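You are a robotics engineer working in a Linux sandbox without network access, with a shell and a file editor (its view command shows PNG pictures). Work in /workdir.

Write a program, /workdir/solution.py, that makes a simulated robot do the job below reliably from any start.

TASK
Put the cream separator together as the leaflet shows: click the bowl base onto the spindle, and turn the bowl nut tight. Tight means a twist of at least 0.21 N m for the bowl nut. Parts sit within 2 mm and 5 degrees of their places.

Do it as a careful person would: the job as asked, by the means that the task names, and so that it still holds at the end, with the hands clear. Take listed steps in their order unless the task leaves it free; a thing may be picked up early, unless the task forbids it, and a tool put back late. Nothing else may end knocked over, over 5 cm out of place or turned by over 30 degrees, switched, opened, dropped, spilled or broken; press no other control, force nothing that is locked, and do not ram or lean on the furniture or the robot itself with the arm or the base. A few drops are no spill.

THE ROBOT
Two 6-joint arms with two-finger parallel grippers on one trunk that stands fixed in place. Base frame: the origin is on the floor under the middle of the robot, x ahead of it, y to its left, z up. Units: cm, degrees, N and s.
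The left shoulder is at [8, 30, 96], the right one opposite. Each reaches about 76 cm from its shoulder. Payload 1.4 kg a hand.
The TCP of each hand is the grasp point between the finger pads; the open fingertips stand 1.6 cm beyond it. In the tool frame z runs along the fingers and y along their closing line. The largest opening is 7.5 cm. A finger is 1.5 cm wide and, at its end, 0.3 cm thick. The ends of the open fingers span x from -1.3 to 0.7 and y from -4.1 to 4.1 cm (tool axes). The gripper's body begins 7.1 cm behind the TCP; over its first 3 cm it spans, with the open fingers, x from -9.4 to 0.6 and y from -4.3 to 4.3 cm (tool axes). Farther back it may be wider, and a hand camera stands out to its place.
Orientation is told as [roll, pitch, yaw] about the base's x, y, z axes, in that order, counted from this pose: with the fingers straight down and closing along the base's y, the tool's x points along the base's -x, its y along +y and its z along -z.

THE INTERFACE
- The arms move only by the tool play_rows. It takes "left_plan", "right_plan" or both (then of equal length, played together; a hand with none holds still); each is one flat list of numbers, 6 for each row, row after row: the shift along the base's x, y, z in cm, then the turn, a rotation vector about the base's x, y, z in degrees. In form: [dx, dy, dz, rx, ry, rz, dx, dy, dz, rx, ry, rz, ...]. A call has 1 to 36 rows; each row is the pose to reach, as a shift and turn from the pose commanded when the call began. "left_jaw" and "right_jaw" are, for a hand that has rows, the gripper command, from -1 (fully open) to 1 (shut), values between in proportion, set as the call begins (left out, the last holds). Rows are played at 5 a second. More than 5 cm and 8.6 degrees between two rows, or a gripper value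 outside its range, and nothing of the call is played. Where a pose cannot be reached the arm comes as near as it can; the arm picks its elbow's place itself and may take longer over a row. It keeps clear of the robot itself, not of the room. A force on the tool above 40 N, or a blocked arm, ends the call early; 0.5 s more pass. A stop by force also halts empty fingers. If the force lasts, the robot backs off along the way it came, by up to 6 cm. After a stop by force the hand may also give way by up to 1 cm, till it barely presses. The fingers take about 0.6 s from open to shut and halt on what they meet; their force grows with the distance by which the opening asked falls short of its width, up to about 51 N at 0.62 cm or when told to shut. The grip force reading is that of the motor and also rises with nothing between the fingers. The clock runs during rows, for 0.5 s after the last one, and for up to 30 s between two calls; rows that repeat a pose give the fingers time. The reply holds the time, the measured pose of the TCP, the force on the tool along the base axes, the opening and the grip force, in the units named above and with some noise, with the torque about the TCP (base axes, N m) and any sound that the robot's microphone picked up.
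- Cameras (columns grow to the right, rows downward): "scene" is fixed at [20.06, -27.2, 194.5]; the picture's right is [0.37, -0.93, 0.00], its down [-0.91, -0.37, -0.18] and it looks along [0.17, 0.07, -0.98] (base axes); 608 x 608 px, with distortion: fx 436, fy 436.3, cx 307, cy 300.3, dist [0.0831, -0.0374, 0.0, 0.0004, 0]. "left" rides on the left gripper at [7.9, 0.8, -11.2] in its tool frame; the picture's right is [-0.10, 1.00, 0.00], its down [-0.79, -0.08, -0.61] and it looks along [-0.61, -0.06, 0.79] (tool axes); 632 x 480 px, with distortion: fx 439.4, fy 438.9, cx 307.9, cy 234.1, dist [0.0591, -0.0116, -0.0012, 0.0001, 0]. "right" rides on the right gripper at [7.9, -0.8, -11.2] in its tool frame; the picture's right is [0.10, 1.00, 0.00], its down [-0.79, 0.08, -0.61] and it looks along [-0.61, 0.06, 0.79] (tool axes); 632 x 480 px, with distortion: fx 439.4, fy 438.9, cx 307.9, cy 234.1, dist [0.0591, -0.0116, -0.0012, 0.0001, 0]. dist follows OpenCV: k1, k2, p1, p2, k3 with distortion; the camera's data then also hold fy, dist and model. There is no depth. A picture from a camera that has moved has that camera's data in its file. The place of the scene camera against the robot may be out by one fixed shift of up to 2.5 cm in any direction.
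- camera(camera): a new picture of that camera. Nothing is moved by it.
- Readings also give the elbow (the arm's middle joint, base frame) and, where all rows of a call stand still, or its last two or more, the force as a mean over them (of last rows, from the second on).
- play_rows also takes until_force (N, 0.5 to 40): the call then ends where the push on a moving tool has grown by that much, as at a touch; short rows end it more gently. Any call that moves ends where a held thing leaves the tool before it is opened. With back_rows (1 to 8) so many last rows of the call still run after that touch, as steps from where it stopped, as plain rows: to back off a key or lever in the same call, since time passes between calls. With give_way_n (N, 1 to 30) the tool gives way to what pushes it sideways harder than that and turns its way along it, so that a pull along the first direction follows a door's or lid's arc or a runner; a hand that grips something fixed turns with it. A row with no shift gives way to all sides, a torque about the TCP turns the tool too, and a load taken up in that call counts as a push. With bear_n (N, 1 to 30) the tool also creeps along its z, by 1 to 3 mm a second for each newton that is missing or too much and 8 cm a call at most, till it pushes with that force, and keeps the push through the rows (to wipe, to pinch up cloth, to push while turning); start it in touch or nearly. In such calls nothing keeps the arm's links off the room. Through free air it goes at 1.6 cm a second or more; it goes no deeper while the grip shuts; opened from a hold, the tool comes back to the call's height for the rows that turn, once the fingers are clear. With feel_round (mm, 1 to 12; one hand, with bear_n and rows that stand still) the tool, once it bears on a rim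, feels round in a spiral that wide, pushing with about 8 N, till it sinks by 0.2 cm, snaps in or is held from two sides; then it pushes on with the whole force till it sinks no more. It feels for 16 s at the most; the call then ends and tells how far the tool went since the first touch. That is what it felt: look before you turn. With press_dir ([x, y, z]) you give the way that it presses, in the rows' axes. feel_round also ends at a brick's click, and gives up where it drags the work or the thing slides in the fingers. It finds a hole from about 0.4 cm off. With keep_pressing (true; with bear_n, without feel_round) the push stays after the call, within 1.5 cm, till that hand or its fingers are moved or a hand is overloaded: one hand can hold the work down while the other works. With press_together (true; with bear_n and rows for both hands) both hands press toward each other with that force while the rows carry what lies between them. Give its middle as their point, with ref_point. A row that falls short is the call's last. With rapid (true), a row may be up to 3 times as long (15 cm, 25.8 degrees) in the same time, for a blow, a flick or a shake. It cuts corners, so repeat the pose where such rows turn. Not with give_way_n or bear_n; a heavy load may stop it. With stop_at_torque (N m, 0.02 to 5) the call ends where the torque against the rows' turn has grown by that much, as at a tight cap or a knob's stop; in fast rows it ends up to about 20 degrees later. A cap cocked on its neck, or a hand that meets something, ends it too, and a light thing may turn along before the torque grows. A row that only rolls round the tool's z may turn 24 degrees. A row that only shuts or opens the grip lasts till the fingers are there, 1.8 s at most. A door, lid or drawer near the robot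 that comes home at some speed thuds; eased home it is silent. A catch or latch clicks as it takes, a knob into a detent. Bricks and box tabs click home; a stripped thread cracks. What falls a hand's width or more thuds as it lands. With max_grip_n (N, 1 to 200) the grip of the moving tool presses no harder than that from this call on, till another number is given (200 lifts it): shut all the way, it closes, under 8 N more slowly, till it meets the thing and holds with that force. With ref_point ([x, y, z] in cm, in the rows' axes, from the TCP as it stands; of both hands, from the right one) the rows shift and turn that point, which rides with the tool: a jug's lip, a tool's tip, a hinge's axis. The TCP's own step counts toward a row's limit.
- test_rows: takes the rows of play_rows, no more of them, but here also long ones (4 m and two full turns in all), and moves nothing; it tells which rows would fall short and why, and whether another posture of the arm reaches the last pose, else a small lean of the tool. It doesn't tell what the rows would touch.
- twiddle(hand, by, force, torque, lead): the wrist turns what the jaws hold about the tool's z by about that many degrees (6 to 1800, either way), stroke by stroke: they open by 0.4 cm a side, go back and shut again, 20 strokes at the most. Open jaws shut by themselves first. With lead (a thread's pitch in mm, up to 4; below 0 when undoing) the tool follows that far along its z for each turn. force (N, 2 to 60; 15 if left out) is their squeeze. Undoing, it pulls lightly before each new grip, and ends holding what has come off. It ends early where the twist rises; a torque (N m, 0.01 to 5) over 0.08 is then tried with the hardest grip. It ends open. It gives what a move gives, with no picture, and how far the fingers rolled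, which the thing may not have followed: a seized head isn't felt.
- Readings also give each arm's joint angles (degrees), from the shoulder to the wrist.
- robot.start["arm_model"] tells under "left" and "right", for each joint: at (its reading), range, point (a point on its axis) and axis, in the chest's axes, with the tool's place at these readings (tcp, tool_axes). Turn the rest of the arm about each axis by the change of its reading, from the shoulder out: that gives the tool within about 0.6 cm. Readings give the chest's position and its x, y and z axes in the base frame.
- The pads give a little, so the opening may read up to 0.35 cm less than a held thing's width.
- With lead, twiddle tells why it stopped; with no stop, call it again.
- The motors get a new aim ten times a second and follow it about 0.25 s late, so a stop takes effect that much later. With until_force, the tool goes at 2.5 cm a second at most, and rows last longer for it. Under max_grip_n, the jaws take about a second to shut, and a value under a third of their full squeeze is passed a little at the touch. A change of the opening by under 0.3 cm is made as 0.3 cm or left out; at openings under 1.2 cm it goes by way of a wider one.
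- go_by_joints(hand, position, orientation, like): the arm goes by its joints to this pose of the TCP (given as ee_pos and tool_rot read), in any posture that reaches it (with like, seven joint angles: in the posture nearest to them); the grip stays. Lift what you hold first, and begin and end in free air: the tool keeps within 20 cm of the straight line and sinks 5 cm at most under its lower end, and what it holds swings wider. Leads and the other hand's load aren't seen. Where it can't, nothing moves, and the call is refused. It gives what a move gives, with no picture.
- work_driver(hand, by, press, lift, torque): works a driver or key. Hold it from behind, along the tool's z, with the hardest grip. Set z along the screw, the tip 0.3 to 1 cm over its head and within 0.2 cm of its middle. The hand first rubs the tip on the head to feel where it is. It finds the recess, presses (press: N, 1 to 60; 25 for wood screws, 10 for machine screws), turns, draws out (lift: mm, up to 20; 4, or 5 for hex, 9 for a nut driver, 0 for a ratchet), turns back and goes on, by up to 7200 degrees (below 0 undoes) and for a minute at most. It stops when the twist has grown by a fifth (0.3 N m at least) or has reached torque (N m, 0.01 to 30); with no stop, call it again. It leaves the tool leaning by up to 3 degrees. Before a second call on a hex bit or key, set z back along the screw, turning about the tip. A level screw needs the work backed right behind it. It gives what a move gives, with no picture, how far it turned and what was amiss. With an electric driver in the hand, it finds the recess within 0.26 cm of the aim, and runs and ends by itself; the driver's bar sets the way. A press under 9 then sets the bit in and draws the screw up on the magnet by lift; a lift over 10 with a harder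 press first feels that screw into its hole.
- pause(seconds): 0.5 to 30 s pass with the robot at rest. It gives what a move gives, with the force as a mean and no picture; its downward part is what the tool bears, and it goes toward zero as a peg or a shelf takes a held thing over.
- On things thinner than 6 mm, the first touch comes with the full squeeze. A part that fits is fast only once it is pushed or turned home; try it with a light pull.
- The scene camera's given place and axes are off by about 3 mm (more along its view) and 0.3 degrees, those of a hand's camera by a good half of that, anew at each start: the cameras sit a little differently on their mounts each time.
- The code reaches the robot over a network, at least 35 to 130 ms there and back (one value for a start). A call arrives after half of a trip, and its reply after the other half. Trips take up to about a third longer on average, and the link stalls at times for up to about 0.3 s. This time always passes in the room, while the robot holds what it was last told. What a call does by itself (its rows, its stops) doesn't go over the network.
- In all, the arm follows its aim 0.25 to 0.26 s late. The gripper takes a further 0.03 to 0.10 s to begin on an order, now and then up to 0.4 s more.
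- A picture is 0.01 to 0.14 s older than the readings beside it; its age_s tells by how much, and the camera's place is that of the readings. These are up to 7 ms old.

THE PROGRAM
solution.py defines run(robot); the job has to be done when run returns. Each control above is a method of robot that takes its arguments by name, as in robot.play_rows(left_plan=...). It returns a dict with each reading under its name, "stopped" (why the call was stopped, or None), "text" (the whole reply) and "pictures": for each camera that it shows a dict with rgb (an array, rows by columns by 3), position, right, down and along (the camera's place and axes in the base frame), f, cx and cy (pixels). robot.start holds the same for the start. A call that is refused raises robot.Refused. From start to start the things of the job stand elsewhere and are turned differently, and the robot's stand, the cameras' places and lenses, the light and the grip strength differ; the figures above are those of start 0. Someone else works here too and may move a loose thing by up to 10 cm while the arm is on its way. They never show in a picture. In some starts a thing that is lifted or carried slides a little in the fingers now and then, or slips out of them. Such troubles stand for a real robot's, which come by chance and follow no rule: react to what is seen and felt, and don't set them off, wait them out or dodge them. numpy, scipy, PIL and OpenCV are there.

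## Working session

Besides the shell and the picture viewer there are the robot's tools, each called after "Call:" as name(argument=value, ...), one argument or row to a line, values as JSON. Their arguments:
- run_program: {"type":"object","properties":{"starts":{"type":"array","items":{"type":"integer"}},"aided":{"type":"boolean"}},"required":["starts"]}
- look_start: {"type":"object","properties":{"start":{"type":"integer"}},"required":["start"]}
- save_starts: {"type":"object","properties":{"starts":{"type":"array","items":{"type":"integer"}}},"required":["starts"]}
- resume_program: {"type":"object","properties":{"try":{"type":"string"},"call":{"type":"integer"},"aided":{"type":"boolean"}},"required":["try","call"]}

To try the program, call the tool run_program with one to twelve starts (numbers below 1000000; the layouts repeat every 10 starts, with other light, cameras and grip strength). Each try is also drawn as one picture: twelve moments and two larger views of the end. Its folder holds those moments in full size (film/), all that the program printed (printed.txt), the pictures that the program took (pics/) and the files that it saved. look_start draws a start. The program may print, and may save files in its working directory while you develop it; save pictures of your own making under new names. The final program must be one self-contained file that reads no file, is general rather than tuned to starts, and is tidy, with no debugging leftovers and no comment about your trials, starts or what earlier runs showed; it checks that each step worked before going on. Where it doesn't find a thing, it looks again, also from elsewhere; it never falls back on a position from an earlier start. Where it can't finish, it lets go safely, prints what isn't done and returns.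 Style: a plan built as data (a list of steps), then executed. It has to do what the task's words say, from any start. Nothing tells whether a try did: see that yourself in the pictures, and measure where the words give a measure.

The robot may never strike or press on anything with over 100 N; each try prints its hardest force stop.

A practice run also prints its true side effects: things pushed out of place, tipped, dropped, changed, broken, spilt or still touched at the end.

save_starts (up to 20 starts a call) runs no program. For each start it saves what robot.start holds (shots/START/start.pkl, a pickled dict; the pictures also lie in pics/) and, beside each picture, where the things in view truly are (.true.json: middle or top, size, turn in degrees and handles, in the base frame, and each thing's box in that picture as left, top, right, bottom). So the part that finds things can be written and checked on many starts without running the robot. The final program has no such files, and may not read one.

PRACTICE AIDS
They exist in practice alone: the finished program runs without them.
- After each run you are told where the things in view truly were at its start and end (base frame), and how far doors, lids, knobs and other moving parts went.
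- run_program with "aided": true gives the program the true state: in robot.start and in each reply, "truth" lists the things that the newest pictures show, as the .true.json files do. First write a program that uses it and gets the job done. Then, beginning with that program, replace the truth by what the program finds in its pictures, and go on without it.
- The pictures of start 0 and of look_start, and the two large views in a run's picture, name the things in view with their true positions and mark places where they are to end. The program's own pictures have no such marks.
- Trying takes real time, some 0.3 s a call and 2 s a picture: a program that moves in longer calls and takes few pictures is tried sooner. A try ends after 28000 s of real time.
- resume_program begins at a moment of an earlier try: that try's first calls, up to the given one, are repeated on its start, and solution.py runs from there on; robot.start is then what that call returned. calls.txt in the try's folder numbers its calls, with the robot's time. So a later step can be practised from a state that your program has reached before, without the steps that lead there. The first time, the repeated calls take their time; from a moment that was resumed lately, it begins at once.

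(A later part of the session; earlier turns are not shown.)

```bash
cd /workdir; sed -n 232,372p src/g_job.py; cat t_askplan.py; cat m1.txt | tail -60
```

```text
                if view:
                    self.travel(*view)
                    arm = view[0]
            if arm is None:
                continue
            picture = self.look(arm)
            yaw = part.yaw + facing(picture, part.shape, part.pose, 30)
            guesses = [upright(part.place, yaw)] + [
                nudged(upright(seat.place, yaw), np.array([0, 0, height, *lean, 0]))
                for height in (0, .5, 1, seat.mouth) for lean in ((0, 0), (8, 0), (-8, 0), (0, 8), (0, -8))]
            pose, share = picture.best_fit(part.shape, guesses, 0.55, world.bodies(part), part.place, SITTING,
                                           seat.place[2] - 0.3)
            part.tint = picture.tint(part.shape, pose, world.bodies(part))
            part.miss = step_between(upright(seat.place, seat.yaw if spouted else yaw), pose)
            log("  left", part.place - seat.place, share, part.miss, "tint", part.tint); dev_truth(world, part, pose)  # DEV
            if share > 0.5 - 0.05 * attempt:
                return True
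        return False

    # Handling

    def take(self, part, leg):
        """Grips a part and lifts it clear."""
        world, arm, grip = self.world, leg.arm, leg.grip
        rise = grip.headroom(part)

        def grasp():
            return grip.tool(part.place, part.yaw + leg.heading, leg.pitch, leg.side)

        self.open_hand(arm, grip.opening(grip.gap))
        world.belief.blur(part.cells[:2], 0.15)
        self.aim(arm, lambda: raised(grasp(), rise), rise, 0.11, part)
        arm.slide(grasp())
        if arm.offset(grasp())[2] > 0.7:
            raise Trouble("the fingers are held up")
        arm.trim(grasp(), 0.25, 0.2)
        arm.jaws(0, 6, 9)
        arm.jaws(0, grip.force, 4)
        log("  shut", arm.offset(grasp()), arm.opening, arm.reading[arm.side + "_gripper_force"])  # DEV
        if abs(arm.opening - grip.width) > 0.5:
            arm.jaws(grip.opening(grip.gap))
            raise Trouble(f"the fingers did not close on the {part.kind}")
        stand, lifted = part.stand, raised(grasp(), max(rise, world.lift_for(part, part.pose)))
        gripped = np.linalg.inv(arm.pose()) @ part.pose
        gripped[1, 3] = gripped[1, 3] if part.askew else -leg.side * grip.aside
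        arm.load, arm.grip, arm.hold, arm.slipped = part, grip, gripped, False
        part.standing, part.stand, part.handled = False, None, True
        self.way_back = replace(leg, site=stand and stand_site(stand, part.kind), yaw=part.yaw)
        arm.slide(lifted)
        if stand:
            world.jog(stand)
        self.look(arm)
        slid = step_between(gripped, arm.hold)
        crooked = length(slid[:3]) > 1 or abs(slid[4]) > 9 + grip.wobble or length(slid[[3, 5]]) > 8.5
        if crooked and not (part.askew or part.kind in STANDS and len(part.failures) > 1):
            self.way_back.site = None
            raise Trouble(f"the {part.kind} has slid in the fingers")

    def set_aside(self, leg):
        """Stands the part in the hand up on a free spot, or a slender one in its stand."""
        world, arm, part = self.world, leg.arm, leg.arm.load
        for attempt in range(4):
            onward = plan_set_down(world, leg)
            site = onward.site
            log("ASIDE", part.kind, site.place, "pitch", onward.pitch, "swing", wrap(onward.yaw - arm.azimuth(site.place)), "lean", tilt_of(onward.lie), "drop", site.drop, "cost", onward.cost)  # DEV
            if site.stand:
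                self.lower(onward)
                break
            self.travel(arm, arm.run_up(onward.tool(site.hover)))
            arm.settle(onward.tool(site.hover), 2, 0.4)
            world.look(arm)
            if attempt == 3 or room_for(world, part, upright(site.place, onward.yaw) @ onward.lie):
                self.roll_up(onward)
                if attempt == 3 or not part.shape.slender:
                    break
                arm.jaws(0, leg.grip.force)
                arm.slide(raised(arm.pose(), 3))
                self.look(arm)
        self.let_go(replace(onward, grip=replace(leg.grip, rise=max(part.shape.height, 3))))
        part.seen = False

    def roll_up(self, leg):
        """Sets the part in the hand on the table and rolls it upright there, letting it turn between the pads."""
        arm, site = leg.arm, leg.site
        poses, tools = upright(site.place + site.drop * UP, leg.yaw) @ np.array(rolling(arm, leg.pitch))
        arm.slide(tools[0])
        if len(tools) > 1:
            dev_state(self, leg=leg)  # DEV
            arm.jaws(0, 8)
            arm.sweep(tools[[0, 0, 0, *range(len(tools))]], 5)
            arm.hold = np.linalg.inv(tools[-1]) @ poses[-1]
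            log("  rolled", step_between(tools[-1], arm.pose()), arm.opening, arm.reading[arm.side + "_ft_force"]); self.world.look(arm)  # DEV

    def lower(self, leg):
        """Lines the part in the hand up over its site and lowers it there."""
        arm, site = leg.arm, leg.site
        for attempt in range(5):
            slack = 0.08 + 0.03 * attempt
            self.aim(arm, lambda: leg.tool(site.hover), site.hover - site.mouth, site.within, site.stand)
            dev_truth(self.world, arm.load, arm.pose() @ arm.hold)  # DEV
            if self.lines_up(leg, slack) and self.lands(leg) and (not site.unguided or self.centres(leg, slack)):
                return
            arm.slide(leg.tool(site.hover))
        raise Trouble(f"the {arm.load.kind} does not go down to its place")

    def lines_up(self, leg, slack):
        """Stops just above a close fit, if that is some way down. Returns whether the part is in line there."""
        arm, site = leg.arm, leg.site
        brink = site.drop if site.drop > site.mouth else site.mouth + 0.7
        if site.within >= 0.1 or site.hover - brink < 1:
            return True
        arm.slide(leg.tool(brink))
        self.look(arm)
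        log("  brink", arm.offset(leg.tool(brink))); dev_truth(self.world, arm.load, arm.pose() @ arm.hold)  # DEV
        if abs(arm.offset(leg.tool(brink))[1]) > slack:
            return False
        arm.trim(leg.tool(brink), 0.07, 0.25)
        return True

    def lands(self, leg):
        """Goes the rest of the way down. Returns whether the part got there."""
        arm, site = leg.arm, leg.site
        for attempt in range(1 if site.stand else 2):
            if attempt:
                self.circle(leg)
            arm.slide(leg.tool(site.drop or 0.05))
            if not site.hidden:
                self.look(arm)
            log("  lowered", arm.offset(leg.tool(0)), tilt_of(arm.pose() @ arm.hold), arm.reading[arm.side + "_ft_force"]); dev_truth(self.world, arm.load, arm.pose() @ arm.hold)  # DEV
            if arm.offset(leg.tool(site.drop))[2] < (0.33 if site.stand else 0.43):
                return True
        return False

    def centres(self, leg, slack):
        """Moves a part that has landed to the middle of its site. Returns whether it is there."""
        arm = leg.arm
        for _ in range(3):
            if abs(arm.offset(leg.tool(0))[0]) < slack:
                break
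            arm.trim(leg.tool(0.05), 0.07, 0.3)
            self.look(arm)
import mock,sys,time,pickle
from mock import *
from scipy.spatial import ConvexHull
def rests(shape):
    c=shape.corners; P=np.vstack([c,c*[-1,1]]); H=ConvexHull(P); com=np.array([0,shape.surface(.2)[:,0,2].mean()]); out=[]
    for (i,j),eq in zip(H.simplices,H.equations):
        a,b=P[i],P[j]; t=(com-a)@(b-a)/((b-a)@(b-a))
        if 0.02<t<.98 and eq[0]>=-1e-6: out.append(round(math.degrees(math.acos(-eq[1]))))
    return sorted(set(out)-{0})
s=int(sys.argv[1]); job,R,_=boot(s); w=job.world; rng=np.random.default_rng(s)
ALL={'bowl base':[105],'milk distributor':[105],'cone disc':[180],'top disc':[109,180],'bowl hood':[90,111,180],'bowl nut':[90],'milk float':[145,180],'tank stopper':[85],'float chamber':[122,180],'skim spout':[180],'milk tank':[140,180],'bowl seal':[25],'bowl guard':[20]}
for t in w.standing():
    if t.kind in ('bowl base','bowl hood','milk distributor','bowl guard'): t.standing=False
for kind in ALL:
    part=[t for t in w.things if t.kind==kind][0]; was=part.standing; home=(part.place.copy(),part.yaw,part.stand); DEV['kind']=kind
    for tilt in ALL[kind]:
      if part.shape.ring and tilt>90: continue
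      for rep in range(2):
        for _ in range(500):
            axes=spin(UP*rng.uniform(0,360))@spin([0,tilt,0])@spin(UP*rng.uniform(0,360)); place=np.array([w.front+rng.uniform(0,20),rng.uniform(-50,15),TABLE-(part.shape.hull()@axes[2]).min()])
            if clearance(spheres_at(carry(raised(frame(axes,place),.5),part.shape.hull()),0.),w.bodies(part))>.45: break
        part.put(place,0,[.2,.2,.1,2],lie=frame(axes,0*UP)); part.stand=None; part.seen=True; part.failures=[]
        t=time.time(); leg=plan_pick_up(w,part); t1=time.time()-t
        msg='%-17s tilt %3d at %s rel %4d | %.1fs '%(kind,tilt,place[:2].round(),wrap(bearing(axes[:,2])-w.arms[0].azimuth(place)),t1)
        if not leg: print(msg,'NO GRIP',flush=True); continue
        msg+='%s w%.1f p%d c%.1f |'%(leg.arm.side[0],leg.grip.width,leg.pitch,leg.cost)
        GRIPS_w=GRIPS[kind].width; 
        try:
            mock.WIDTH=leg.grip.width
            job.take(part,leg); t=time.time(); on=plan_set_down(w,leg)
            msg+=' %.1fs rel p%d lean %d drop %.1f cost %.1f at %s %s'%(time.time()-t,on.pitch,tilt_of(on.lie),on.site.drop,on.cost,on.site.place[:2].round(),on.site.stand and on.site.stand.kind)
            job.set_aside(leg)
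        except Trouble as e:
            msg+=' TROUBLE '+str(e); leg.arm.load=None; leg.arm.jaws(7); leg.arm.slide(raised(leg.arm.pose(),8))
        print(msg,flush=True)
    part.put(home[0],home[1],[.1,.1,.03,2]); part.stand=home[2]; part.standing=was
bowl base         tilt 105 at [32. 14.] rel   87 | 1.8s l w1.6 p20 c9.7 | 0.5s rel p-30 lean 54 drop 0.0 cost 7.1 at [32. 22.] None
bowl base         tilt 105 at [ 37. -44.] rel  -42 | 2.1s r w1.6 p-10 c2.5 | 1.0s rel p70 lean 25 drop 0.0 cost 3.0 at [ 40. -48.] None
milk distributor  tilt 105 at [ 41. -41.] rel -173 | 1.5s r w2.4 p30 c5.3 | 0.6s rel p-30 lean 44 drop 0.0 cost 5.1 at [ 32. -46.] None
milk distributor  tilt 105 at [ 39. -31.] rel -105 | 1.1s r w2.4 p-30 c1.1 | 1.2s rel p55 lean 19 drop 0.0 cost 1.9 at [ 40. -50.] None
cone disc         tilt 180 at [ 46. -43.] rel   30 | 3.4s r w5.0 p-30 c19.6 | TROUBLE there is no room to set the cone disc down
cone disc         tilt 180 at [ 44. -44.] rel   -4 | 4.6s r w5.0 p-30 c19.6 | TROUBLE there is no room to set the cone disc down
top disc          tilt 109 at [ 39. -30.] rel   -5 | 1.7s r w5.0 p20 c12.2 | TROUBLE there is no room to set the top disc down
top disc          tilt 109 at [ 31. -49.] rel   97 | 1.4s r w5.0 p-30 c2.2 | 3.5s rel p60 lean 18 drop 2.5 cost 8.9 at [ 40. -50.] None
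top disc          tilt 180 at [ 46. -16.] rel -106 | 6.8s l w5.0 p60 c21.1 | TROUBLE there is no room to set the top disc down
top disc          tilt 180 at [47.  0.] rel  -21 | 2.6s l w5.0 p-30 c22.1 | TROUBLE there is no room to set the top disc down
bowl hood         tilt  90 at [ 34. -38.] rel -155 | 2.2s r w6.3 p20 c4.9 | 0.6s rel p-30 lean 39 drop 0.0 cost 4.1 at [ 32. -46.] None
bowl hood         tilt  90 at [36. 10.] rel   32 | 2.0s l w4.0 p-30 c0.6 | 1.6s rel p55 lean 4 drop 0.0 cost 1.2 at [32. 14.] None
bowl hood         tilt 111 at [35.  7.] rel  -29 | 1.8s l w6.3 p-10 c4.5 | 1.5s rel p55 lean 45 drop 0.0 cost 6.2 at [32. 14.] None
bowl hood         tilt 111 at [ 31. -40.] rel  164 | 2.0s r w6.3 p20 c11.0 | 0.7s rel p-30 lean 60 drop 0.0 cost 8.5 at [ 32. -46.] None
bowl hood         tilt 180 at [39. 12.] rel  -76 | 6.4s r w6.3 p-30 c18.1 | 1.7s rel p60 lean 89 drop 0.4 cost 20.4 at [ 40. -48.] None
bowl hood         tilt 180 at [ 34. -44.] rel  101 | 4.3s r w6.3 p-30 c18.1 | 1.5s rel p60 lean 90 drop 0.4 cost 20.6 at [ 40. -48.] None
bowl nut          tilt  90 at [ 35. -34.] rel   31 | 1.2s r w3.2 p10 c6.7 | 1.7s rel p45 lean 55 drop 0.0 cost 7.8 at [ 38. -44.] None
bowl nut          tilt  90 at [43.  6.] rel   33 | 1.1s l w3.2 p-20 c3.0 | 1.5s rel p40 lean 29 drop 0.0 cost 3.3 at [32. 14.] None
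milk float        tilt 145 at [49. -8.] rel  -61 | 1.3s r w5.2 p-10 c17.2 | 2.1s rel p50 lean 85 drop 0.0 cost 17.2 at [ 40. -50.] None
milk float        tilt 145 at [32.  9.] rel   49 | 1.1s l w5.2 p-30 c10.8 | 2.0s rel p50 lean 66 drop 0.0 cost 11.6 at [32. 14.] None
milk float        tilt 180 at [ 35. -35.] rel -139 | 6.0s r w5.2 p-30 c19.2 | 2.0s rel p50 lean 99 drop 0.0 cost 22.8 at [ 40. -50.] None
milk float        tilt 180 at [ 34. -34.] rel  106 | 6.4s r w5.2 p-30 c19.2 | 1.9s rel p50 lean 100 drop 0.0 cost 22.8 at [ 40. -50.] None
tank stopper      tilt  85 at [49. -9.] rel   48 | 0.6s r w2.2 p30 c6.5 | 1.4s rel p70 lean 45 drop 0.3 cost 7.2 at [ 32. -40.] None
tank stopper      tilt  85 at [ 45. -10.] rel -120 | 0.9s r w2.2 p10 c5.0 | 1.4s rel p65 lean 29 drop 0.0 cost 3.2 at [ 32. -48.] None
float chamber     tilt 122 at [ 30. -44.] rel   56 | 0.2s  NO GRIP
float chamber     tilt 122 at [ 34. -48.] rel  -88 | 0.2s  NO GRIP
float chamber     tilt 180 at [38. 11.] rel   92 | 1.1s  NO GRIP
float chamber     tilt 180 at [ 35. -37.] rel -177 | 1.1s  NO GRIP
skim spout        tilt 180 at [ 36. -38.] rel  -37 | 3.0s  NO GRIP
skim spout        tilt 180 at [38. 12.] rel    1 | 2.1s  NO GRIP
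milk tank         tilt 140 at [ 37. -47.] rel   46 | 1.6s  NO GRIP
milk tank         tilt 140 at [ 35. -31.] rel -107 | 1.6s  NO GRIP
milk tank         tilt 180 at [46. 14.] rel  -44 | 1.9s  NO GRIP
milk tank         tilt 180 at [ 32. -39.] rel -164 | 2.5s  NO GRIP
bowl seal         tilt  25 at [42. 13.] rel   78 | 5.1s l w0.4 p40 c1.2 | 1.1s rel p0 lean 14 drop 0.0 cost 0.8 at [32. 14.] None
bowl seal         tilt  25 at [ 42. -43.] rel   58 | 9.5s r w0.4 p20 c1.2 | 0.7s rel p30 lean 14 drop 0.0 cost 0.8 at [ 40. -48.] None
bowl guard        tilt  20 at [ 36. -42.] rel  -82 | 8.9s r w0.4 p10 c0.1 | 0.6s rel p25 lean 5 drop 0.0 cost 0.1 at [ 40. -48.] None
bowl guard        tilt  20 at [ 37. -49.] rel  134 | 8.3s r w0.4 p40 c0.1 | 0.5s rel p20 lean 0 drop 0.0 cost 0.0 at [ 40. -48.] None
```

```bash
cd /workdir; cat src/d_arm.py; cat cfg.py
```

```text
# ---------------------------------------------------------------- the arms

class Belief:
    """One Gaussian over everything uncertain: the arms' flaws, the scene camera's and the things' places."""

    def __init__(self):
        self.mean, self.cov = np.zeros(0), np.zeros((0, 0))

    def add(self, mean, cov):
        cells = np.arange(len(mean)) + len(self.mean)
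        self.mean, self.cov = np.append(self.mean, mean), np.pad(self.cov, (0, len(mean)))
        self.cov[np.ix_(cells, cells)] = cov
        return cells

    def copy(self):
        return self.mean.copy(), self.cov.copy()

    def blur(self, cells, spread, keep=1.0):
        self.mean[cells] *= keep
        self.cov[cells] *= keep
        self.cov[:, cells] *= keep
        self.cov[cells, cells] += np.square(spread)

    def set(self, cells, mean, spread, like=None):
        """Gives cells a new value that is as sure as other cells are, less a spread of its own."""
        self.cov[cells] = 0 if like is None else self.cov[like]
        self.cov[:, cells] = 0 if like is None else self.cov[:, like]
        self.mean[cells] = mean
        self.blur(cells, spread)


class Chain:
    """An arm's geometry.

    Its flaws are a shift and turn at each joint and at the tool, a drift of the tool, and how far the
    joints sag under the arm's weight.
    """
    WEIGHTS = ((1, 1.2), (2, 1.0), (3, 0.5), (5, 0.8))

    def __init__(self, start, side):
        model = start["arm_model"][side]
        chest = frame(squared_up(start["chest axes"]), start["chest position"])
        real = self.real = [i for i, axis in enumerate(model["axis"]) if any(axis)]
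        self.home, self.limits = np.array(model["at"])[real], np.array(model["range"], float)[real]
        self.limits[2, 0] = max(self.limits[2, 0], 22)
        axes = np.array(model["axis"])[real] @ chest[:3, :3].T
        self.axes = axes / length(axes)[:, None]
        self.pivots = carry(chest, np.vstack([np.array(model["point"])[real], model["tcp"]]))
        self.tool = frame(chest[:3, :3] @ squared_up(model["tool_axes"]), self.pivots[6])

    def doubt(self):
        """The covariance of the flaws before anything is seen."""
        cov = np.diag(np.square([.5, .5, .6, .7, .7, .7] + [.1, .1, .1, .25, .25, .25] * 5
                                + [.15, .15, .15, 1, 1, 1] + list(DRIFT) + [0, .12, .2, .5, .5, 0]))
        for i, axis in enumerate(self.axes):
            cov[6 * i + 3:6 * i + 6, 6 * i + 3:6 * i + 6] += np.outer(axis, axis) * 1.7 ** 2
        return cov

    def links(self, joints, flaws=None):
        """How the pieces before each joint, and the tool, are moved from where they are in the model."""
        def about(turn, pivot, shift=0):
            return frame(turn, pivot - turn @ pivot + shift)

        if flaws is not None:
            joints = joints + flaws[48:] * self.loads(joints)
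            bends = flaws[:42].reshape(7, 6)
        turns = spin(self.axes * (joints - self.home)[..., None])
        motion, motions = np.broadcast_to(np.eye(4), joints.shape[:-1] + (4, 4)), []
        for i, pivot in enumerate(self.pivots):
            if flaws is not None:
                motion = motion @ about(spin(bends[i, 3:]), pivot, bends[i, :3])
            motions.append(motion)
            if i < 6:
                motion = motion @ about(turns[..., i, :, :], pivot)
        return np.stack(motions, -3)

    def hinges(self, links):
        pivots = (links[..., :3, :3] @ self.pivots[..., None])[..., 0] + links[..., :3, 3]
        return pivots, (links[..., :6, :3, :3] @ self.axes[..., None])[..., 0]

    def loads(self, joints):
        """The torque of the arm's weight about each joint, N m."""
        pivots, axes = self.hinges(self.links(joints))
        total = 0
        for i, mass in self.WEIGHTS:
            levers = pivots[..., i:i + 2, :].mean(-2, keepdims=True) - pivots[..., :6, :]
            total = total + (np.cross(levers, -0.098 * mass * UP) * axes).sum(-1) * (np.arange(6) <= i)
        return total

    def pose(self, joints, flaws=None):
        pose = self.links(joints, flaws)[..., 6, :, :] @ self.tool
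        return pose if flaws is None else nudged(pose, flaws[42:48])

    def rates(self, joints):
        """The tool's shift and turn for a degree of each joint, one joint to a row."""
        pivots, axes = self.hinges(self.links(joints))
        return np.concatenate([np.radians(np.cross(axes, pivots[..., 6:, :] - pivots[..., :6, :])), axes], -1)

    def flaw_rates(self, joints, flaws):
        """How each flaw shifts and turns the tool about the base's origin, one flaw to a row."""
        links = self.links(joints, flaws)
        pivots, axes = self.hinges(links)
        rows = []
        for turn, pivot in zip([*links[:, :3, :3], np.eye(3)], [*pivots, pivots[6]]):
            rows += [np.c_[turn.T, np.zeros((3, 3))], np.c_[np.radians(np.cross(pivot, turn.T)), turn.T]]
        rows.append(np.c_[np.radians(np.cross(pivots[:6], axes)), axes] * self.loads(joints)[:, None])
        return np.vstack(rows)

    def solve(self, poses, seed, flaws=None):
        """The joints for tool poses, and how far short they fall."""
        joints = np.broadcast_to(seed, poses.shape[:-2] + (6,)).astype(float)
        weight = np.array([1, 1, 1, .35, .35, .35])
        for _ in range(25):
            miss = step_between(self.pose(joints, flaws), poses) * weight
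            if length(miss).max() < 1e-3:
                break
            rates = self.rates(joints) * weight
            normal = rates @ np.swapaxes(rates, -1, -2) + 1e-4 * np.eye(6)
            step = np.linalg.solve(normal, rates @ miss[..., None])[..., 0]
            held = (joints <= self.limits[:, 0]) & (step < 0) | (joints >= self.limits[:, 1]) & (step > 0)
            step = np.linalg.solve(normal + 1e3 * held[..., None] * np.eye(6), rates @ miss[..., None])[..., 0]
            step /= np.maximum(np.abs(step).max(-1, keepdims=True) / 25, 1)
            joints = np.clip(joints + step, *self.limits.T)
        return joints, length(miss)


DRIFT = np.array([.05, .05, .05, .1, .1, .1])
LAG = np.array([.46, .81, .31, .39, .40, .33])      # degrees by which friction keeps each joint behind
PLAY = np.array([.6, 0, 0, 0, 0, 0])                # the share of that lag which a joint's reading hides
MOST_BIAS = np.array([1.6, 1.6, 1.6, 5, 4, 4])      # the most that a joint is aimed off to make up for its sag
STIFFNESS = np.array([80, 80, 80, 10, 10, 10])      # N m for a radian
SIDEWAYS = [0, 4, 5]                                # the joints that rest while the tool goes up or down
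FULL_OPENING = 7.5
# A finger in the tool frame, with y counted from its pad: its outline as the hand's camera sees it ...
FINGER_LINES = [[(.71, 2.37, -5), (.70, .74, -1.1), (.70, .26, 1.6), (.69, 0, 1.59)],
                [(-.44, 0, 1.6), (-1.73, 0, .12), (-3.66, 0, -2.8)]]
# ... and its sections: z, least x and thickness. Its greatest x is the same all along.
FINGER_SECTIONS = np.array([(1.6, -.5, .28), (0, -2, .55), (-1.1, -3.1, .75), (-2.8, -4.8, 1.45), (-4.6, -9, 2.2),
                            (-6.2, -9, 2.6)])
FINGER_BACK = 0.7


def finger_points(opening, heights, across):
    """Points round both fingers' sections at heights along the tool's z: finger, height, point, xyz."""
    back, thickness = (np.interp(heights, FINGER_SECTIONS[::-1, 0], FINGER_SECTIONS[::-1, i]) for i in (1, 2))
    corners = [np.stack(np.broadcast_arrays(x, opening / 2 + y, heights), -1)
               for x in np.linspace(FINGER_BACK, back, across) for y in (0, thickness)]
    return np.stack(corners, 1) * np.array([[1, 1, 1], [1, -1, 1]])[:, None, None]


def finger_spheres(tools, opening):
    """Spheres that hold the fingers, for each pose of the tool."""
    points = finger_points(opening, np.r_[1.6:-1.5:-.5, -2:-6.3:-.7], 8).reshape(-1, 3)
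    return spheres_at(carry(tools, points), 0.02 * (1.6 - points[:, 2]))


class Stopped(Trouble):
    """A move that the robot ended early."""


class Arm:
    """One arm with its camera. Poses are true ones, as far as the belief knows the arm's flaws."""

    def __init__(self, robot, side, belief):
        self.robot, self.side, self.belief = robot, side, belief
        self.chain = Chain(robot.start, side)
        self.cells = belief.add(np.zeros(54), self.chain.doubt())
        self.aim = self.wish = self.looked = self.angles(robot.start)
        self.read(robot.start)
        self.mount = np.linalg.inv(self.told(robot.start)) @ Picture(robot.start["pictures"][side]).pose
        self.fingers, self.finger_fits = np.eye(4), []
        self.ways, self.bias = np.zeros((2, 6))
        self.load, self.grip, self.hold, self.slipped = None, None, None, False

    @property
    def flaws(self):
        return self.belief.mean[self.cells]

    @property
    def foot(self):
        """The point of the tool that has to be in place: the foot of its load, or else the TCP."""
        return self.hold[:3, 3] if self.load else np.zeros(3)

    def told(self, reading):
        axes = Rotation.from_euler("xyz", reading[self.side + "_tool_rot"], degrees=True).as_matrix()
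        return frame(axes @ FINGERS_DOWN, reading[self.side + "_ee_pos"])

    def angles(self, reading):
        """The joints in a reading, as finely as the tool's pose tells them."""
        return self.chain.solve(self.told(reading), np.array(reading[self.side + "_joint angles"])[self.chain.real])[0]

    def read(self, reading):
        joints = self.angles(reading)
        self.joints = joints - PLAY * np.clip(self.aim - joints, -0.35, 0.35)
        self.opening, self.reading = reading[self.side + "_gripper_width"], reading

    def pose(self, joints=None):
        return self.chain.pose(self.joints if joints is None else joints, self.flaws) @ self.fingers

    def azimuth(self, place):
        return bearing(place - self.chain.pivots[0])

    def distance(self, place):
        return length((place - self.chain.pivots[0])[..., :2])

    def solve(self, poses):
        seed = np.tile([0., 30, 80, 30, 90, 0], poses.shape[:-2] + (1,))
        away = poses[..., :3, 3] - self.chain.pivots[0]
        seed[..., 0] = np.degrees(np.arctan2(away[..., 1], away[..., 0])) * self.chain.axes[0, 2]
        return self.chain.solve(poses @ np.linalg.inv(self.fingers), seed, self.flaws)

    def reaches(self, poses):
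        """The joints for poses, and which of these lie well within the arm's range."""
        joints, short = self.solve(poses)
        room = np.minimum(joints - self.chain.limits[:, 0], self.chain.limits[:, 1] - joints).min(-1)
        return joints, (short < 0.02) & (room > 6) & (clearance(self.forearm_spheres(joints), [TRUNK]) > -2)

    # The camera

    def camera_pose(self):
        return self.chain.pose(self.joints, self.flaws) @ self.mount

    def camera_rates(self):
        return self.chain.flaw_rates(self.joints, self.flaws)

    def snap(self):
        """A new picture, with the gripper marked in it."""
        picture = Picture(self.robot.camera(camera=self.side)["pictures"][self.side])
        keep = math.exp(-length(self.joints - self.looked) / 25)
        self.belief.blur(self.cells[42:48], DRIFT * math.sqrt(1.3 - keep ** 2), keep)
        self.belief.blur(self.cells[5:6], 0.08)
        self.looked = self.joints
        picture.pose = self.mount
        if self.load is None and len(self.finger_fits) < 6:
            self.find_fingers(picture)
        for finger in carry(self.fingers, finger_points(self.opening, FINGER_SECTIONS[:, 0], 2)):
            for pair in zip(finger, finger[1:]):
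                picture.cover(np.vstack(pair), 3)
        rail = np.array([[FINGER_BACK, y, z] for y in (-7, 7) for z in (-6.0, -9.5)])
        picture.cover(carry(self.fingers, rail), 4)
        picture.pose = self.camera_pose()
        return picture

    def find_fingers(self, picture):
        """Measures where the fingers truly are before the camera."""
        rows = []
        for line, side in itertools.product(FINGER_LINES, (1, -1)):
            ends = (np.array(line) + [0, self.opening / 2, 0]) * [1, side, 1]
            for start, end in zip(ends, ends[1:]):
                count = max(3, int(length(end - start) / 0.12))
                places = start + np.outer((np.arange(count) + 0.5) / count, end - start)
                rows.append(np.stack(np.broadcast_arrays(places, end - start), 1))
        outline, firmness = np.concatenate(rows), np.diag(1 / np.square([.2, .2, .2, .05, .05, .05]))
        pose = self.fingers
        for reach in (12, 9, 6, 4, 3, 2, 2):
            info, draw, share = picture.pull(placed(outline, pose), reach, pose[:3, 3])
            pose = nudged(pose, np.linalg.solve(info + firmness, draw - firmness @ step_between(np.eye(4), pose)))
        if share > 0.55:
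            self.finger_fits.append(step_between(np.eye(4), pose))
            self.fingers = nudged(np.eye(4), np.median(self.finger_fits, 0))

    def hand_spheres(self, tools):
        """Spheres that hold the palm, the camera on its rod and the wrist, for each pose of the tool."""
        palm = [(x, y, -7.2, 1.0) for x in np.arange(-8.6, 0.1, 1.2) for y in np.arange(-4.8, 4.9, 1.2)]
        wrist = [(-4.4, 0, z, 5.5) for z in (-12.5, -16, -20, -24)]
        rod = [(*(self.mount[:3, 3] * [share, share, 1]), 1.2) for share in (0, .2, .4, .6, .8)]
        hand = np.vstack([palm, wrist, rod, [*self.mount[:3, 3], 2.4]])
        return spheres_at(carry(tools, hand[:, :3]), hand[:, 3])

    def forearm_spheres(self, joints):
        pivots = self.chain.hinges(self.chain.links(joints, self.flaws))[0]
        return spheres_at(np.linspace(pivots[..., 2, :], pivots[..., 3, :], 7, axis=-2), 5.0)

    def body_spheres(self, joints):
        return np.concatenate([self.hand_spheres(self.pose(joints)), self.forearm_spheres(joints)], -2)

    def spheres(self, joints):
        """Spheres that hold the arm and its load."""
        parts = [finger_spheres(self.pose(joints), self.opening), self.body_spheres(joints)]
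        if self.load:
            parts.append(spheres_at(carry(self.pose(joints) @ self.hold, self.load.shape.hull()), 0.0))
        return np.concatenate(parts, -2)

    # Moves

    def play(self, path, strains=0, **options):
        """Plays rows of joint angles, each sent ahead by the lag that friction will cause."""
        aims = []
        for joints in path:
            self.ways = np.clip(self.ways + (joints - self.wish) / 0.15, -1, 1)
            self.wish = joints
            aims.append(joints + LAG * self.ways + self.bias)
        aims = np.array(aims) + strains
        for first in range(0, len(aims), 36):
            self.send(aims[first:first + 36], **options)

    def send(self, aims, **options):
        rows = step_between(self.chain.pose(self.aim), self.chain.pose(aims))
        try:
            reading = self.robot.play_rows(**{self.side + "_plan": rows.ravel().tolist()}, **options)
        except self.robot.Refused as refusal:
            self.wish = self.aim
            raise Trouble(f"a move was refused: {refusal}") from refusal
        short = "out of reach" in reading["text"]
        why = reading["stopped"] or short and "a pose was out of reach"
        self.aim = self.angles(reading) if why else aims[-1]
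        self.read(reading)
        if why:
            self.wish, self.ways = self.aim, np.zeros(6)
            self.slipped |= "left the tool" in why
            log("   SHORT" if short else "   ", [line for line in self.reading["text"].splitlines() if "reach" in line])  # DEV
            if short:
                with suppress(self.robot.Refused):
                    self.read(self.robot.go_by_joints(
                        hand=self.side, position=reading[self.side + "_ee_pos"],
                        orientation=reading[self.side + "_tool_rot"], like=reading[self.side + "_joint angles"]))
            raise Stopped(why)

    def ramp(self, stations, pace=3.0):
        """Rows through joint stations, no more than the pace in centimetres apart."""
        rows = []
        for start, end in zip(stations, stations[1:]):
            way = np.abs(end - start) @ length(self.chain.rates((start + end) / 2)[:, :3])
            turn = np.abs(end - start).sum()
            poses = self.chain.pose(np.linspace(start, end, 2 + int(max(way / 8, turn / 15))))
            steps = step_between(poses[:-1], poses[1:])
            longest = max(length(steps[:, :3]).max(), length(steps[:, 3:]).max() / 2)
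            rows += list(np.linspace(start, end, 1 + max(1, math.ceil(longest * len(steps) / pace)))[1:])
        return np.array(rows)

    def run_up(self, pose):
        """The joints from which the tool comes down to a pose with every joint well under way."""
        goal, above = self.solve(raised(pose, np.array([0, 2.5])))[0]
        lead = above - goal
        lead[SIDEWAYS] = -1
        return goal + np.sign(lead) * np.maximum(np.abs(lead), 1.4)

    def station(self, pose, below):
        """The joints for a pose, with the resting ones set for a height below it, as they will not follow."""
        goal, lower = self.solve(raised(pose, np.array([0, -below])))[0]
        goal[SIDEWAYS] = lower[SIDEWAYS]
        return goal

    def miss(self, goal):
        """How far the foot is from where the joints of the goal would put it; height counts less."""
        return length((carry(self.pose(), self.foot) - carry(self.pose(goal), self.foot)) * [1, 1, 0.25])

    def settle(self, pose, below, within_cm):
        """Comes to a pose from above, again and again, till the foot is truly over its place."""
        goal, start = self.station(pose, below), self.run_up(pose)
        for attempt in range(8):
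            self.play(np.vstack([self.ramp([self.wish, start], 1.5), np.linspace(start, goal, 6), goal]))
            error = np.clip(goal - self.joints, -1, 1)
            log("   settle", carry(self.pose(), self.foot) - carry(self.pose(goal), self.foot), "err", error, "bias", self.bias)  # DEV
            if self.miss(goal) < within_cm * (1 + 0.12 * attempt):
                break
            self.learn(error * max(0.8 - 0.2 * attempt, 0.35))

    def learn(self, error):
        self.bias = np.clip(self.bias + error, -MOST_BIAS, MOST_BIAS)

    def slide(self, *goals, pace=0.5):
        """Goes straight up or down through poses, with the resting joints slack."""
        poses = [self.pose(self.wish)]
        for goal in goals:
            way = step_between(poses[-1], goal)
            count = max(2, math.ceil(length(way[:3]) / pace))
            poses += list(nudged(poses[-1], np.outer(np.minimum(np.arange(1, count + 2) / count, 1), way)))
        path = self.solve(np.array(poses[1:]))[0]
        path[:, SIDEWAYS] = self.wish[SIDEWAYS]
        self.ways[SIDEWAYS] = 0
        self.play(path)

    def offset(self, pose):
        """How far the foot is from where the pose would have it: outward, to the left and up."""
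        return (carry(self.pose(), self.foot) - carry(pose, self.foot)) @ spin(UP * self.azimuth(pose[:3, 3]))

    def trim(self, pose, within_cm, height_cm):
        """Bobs straight up and down again till the foot is neither too far out nor too high or low."""
        for attempt in range(6):
            out, _, up = self.offset(pose)
            log("   trim", self.offset(pose), "err", self.wish - self.joints)  # DEV
            if max(abs(out) / within_cm, abs(up) / height_cm) < 1 + 0.15 * attempt:
                break
            error = np.clip(self.wish - self.joints, -1, 1)
            error[SIDEWAYS] = 0
            self.learn(0.4 * error)
            self.slide(raised(pose, 1.5), pose, pace=0.4)

    def jaws(self, opening, force=200, rows=2):
        """Sets the fingers to an opening, pressing no harder than the force."""
        command = float(np.clip(1 - 2 * opening / FULL_OPENING, -1, 1))
        self.send(np.tile(self.aim, (rows, 1)), max_grip_n=force, **{self.side + "_jaw": command})

    def strain(self, joints, push):
        """How far beyond its place each joint must be aimed for the tool to push down with a force."""
        return -np.degrees(np.degrees(self.chain.rates(joints)[..., 2]) / 100 * push / STIFFNESS)

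    def press(self, force, sink=0):
        """Pushes straight down on what the tool touches, up to a force, and eases off where that may have sunk to."""
        rest = self.solve(raised(self.pose(self.wish), -sink))[0]
        strain = self.strain(rest, force)
        count = len(self.ramp([self.wish, rest + strain], 1.8))
        rising, falling = np.linspace(0, 1, count + 1)[1:], np.linspace(1, 0, count // 2 + 2)
        path = np.vstack([self.wish + np.outer(rising, rest - self.wish), np.tile(rest, (len(falling) + 1, 1))])
        with suppress(Stopped):
            self.play(path, np.outer([*rising, *falling, 0], strain))

    def sweep(self, poses, push=0, **options):
        """Goes through poses that lie close together, pushing down on the way."""
        path = self.solve(poses)[0]
        path = np.vstack([self.ramp([self.wish, path[0]], 1.5), path, path[-1], path[-1]])
        pushes = np.full((len(path), 1), float(push))
        pushes[[0, -1]] *= [[0.5], [0]]
        self.play(path, self.strain(path, pushes), **options)

    def twist(self, point):
        """The torque that the tool meets about an upright axis through a point, against a clockwise turn."""
        lever = (self.pose()[:3, 3] - point) / 100
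        return self.reading[self.side + "_torque"][2] + np.cross(lever, self.reading[self.side + "_ft_force"])[2]


STEPS=[]
def test(job):
    w=job.world; key=int(os.getcwd().split("start")[-1].split("/")[0]) if "start" in os.getcwd() else int(abs(w.drive.place[0])*1000)
    rng=np.random.default_rng(int(abs(w.drive.place[0])*1000)); log("CWD",os.getcwd())
    real=itertools.product
    A=[("cone disc",105),("milk float",105),("cone disc",0),("bowl base",70),("top disc",100)]
    B=[("cone disc",0),("cone disc",105),("tank stopper",0),("bowl hood",60),("milk distributor",70)]
    done=[]
    for kind,lean in (A if w.drive.place[1]<-25 else B):
        step=replace([s for s in PLAN if s.kind==kind][0],onto="drive unit")
        part=min([t for t in w.standing(kind) if t not in done],key=lambda t:w.arms[0].distance(t.place)); done.append(part)
        try:
            leg=plan_leg(w,part,job.seat_of(step),15); arm=leg.arm; home=part.place.copy()
            job.take(part,leg); goal=None
            for n in range(400):
                if lean: 
                    spot=empty_spots(w,part,[arm],46)[n%3].place+np.append(rng.normal(0,3,2),0); pitch=leg.pitch-lean; high=rng.uniform(2,8)
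                else:
                    spot=home+(w.drive.place-home)*rng.uniform(.2,.75); pitch=leg.pitch+rng.uniform(-12,12); high=rng.uniform(10,18)
                tool=pitched(spot,arm.azimuth(spot)+rng.uniform(-120,120)*bool(lean),pitch); hull=carry(tool@arm.hold,part.shape.hull())
                tool[:2,3]+=spot[:2]-hull[:,:2].mean(0); tool[2,3]+=TABLE+high-hull[:,2].min()
                j,ok=arm.reaches(np.array([tool,raised(tool,5)]))
                if ok.all() and clearance(arm.spheres(j),w.bodies(part)).min()>1.2: goal=tool; break
            job.travel(arm,arm.run_up(goal)); arm.settle(goal,0,1.0)
            log("DROP",kind,(arm.pose()@arm.hold)[:3,3],tilt_of(arm.pose()@arm.hold))
            arm.jaws(7.5); arm.slipped=True; job.free(arm); dev_state(job)
        except Exception:
            log("SETUP FAILED",traceback.format_exc()); print(kind,"setup failed")
            for a in w.arms: job.free(a)
            continue
        legs=0; c0=DEV["calls"]
        for attempt in range(7):
            try:
                if not (part.standing and part.seen):
                    itertools.product=real
                    job.find(part); dev_state(job)
                if not part.askew: break
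                legs+=1; job.move_on(part,step,1)
            except Exception as t:
                log("TROUBLE",t,"" if isinstance(t,Trouble) else traceback.format_exc()); print(kind,t)
                for a in w.arms: job.free(a)
                if "not to be found" in str(t) or "no grip" in str(t) or not isinstance(t,Trouble): break
        log("RESULT",kind,part.standing,part.askew,legs); print(kind,lean,"standing",part.standing,"askew",part.askew,"legs",legs,"calls",c0,DEV["calls"])
```

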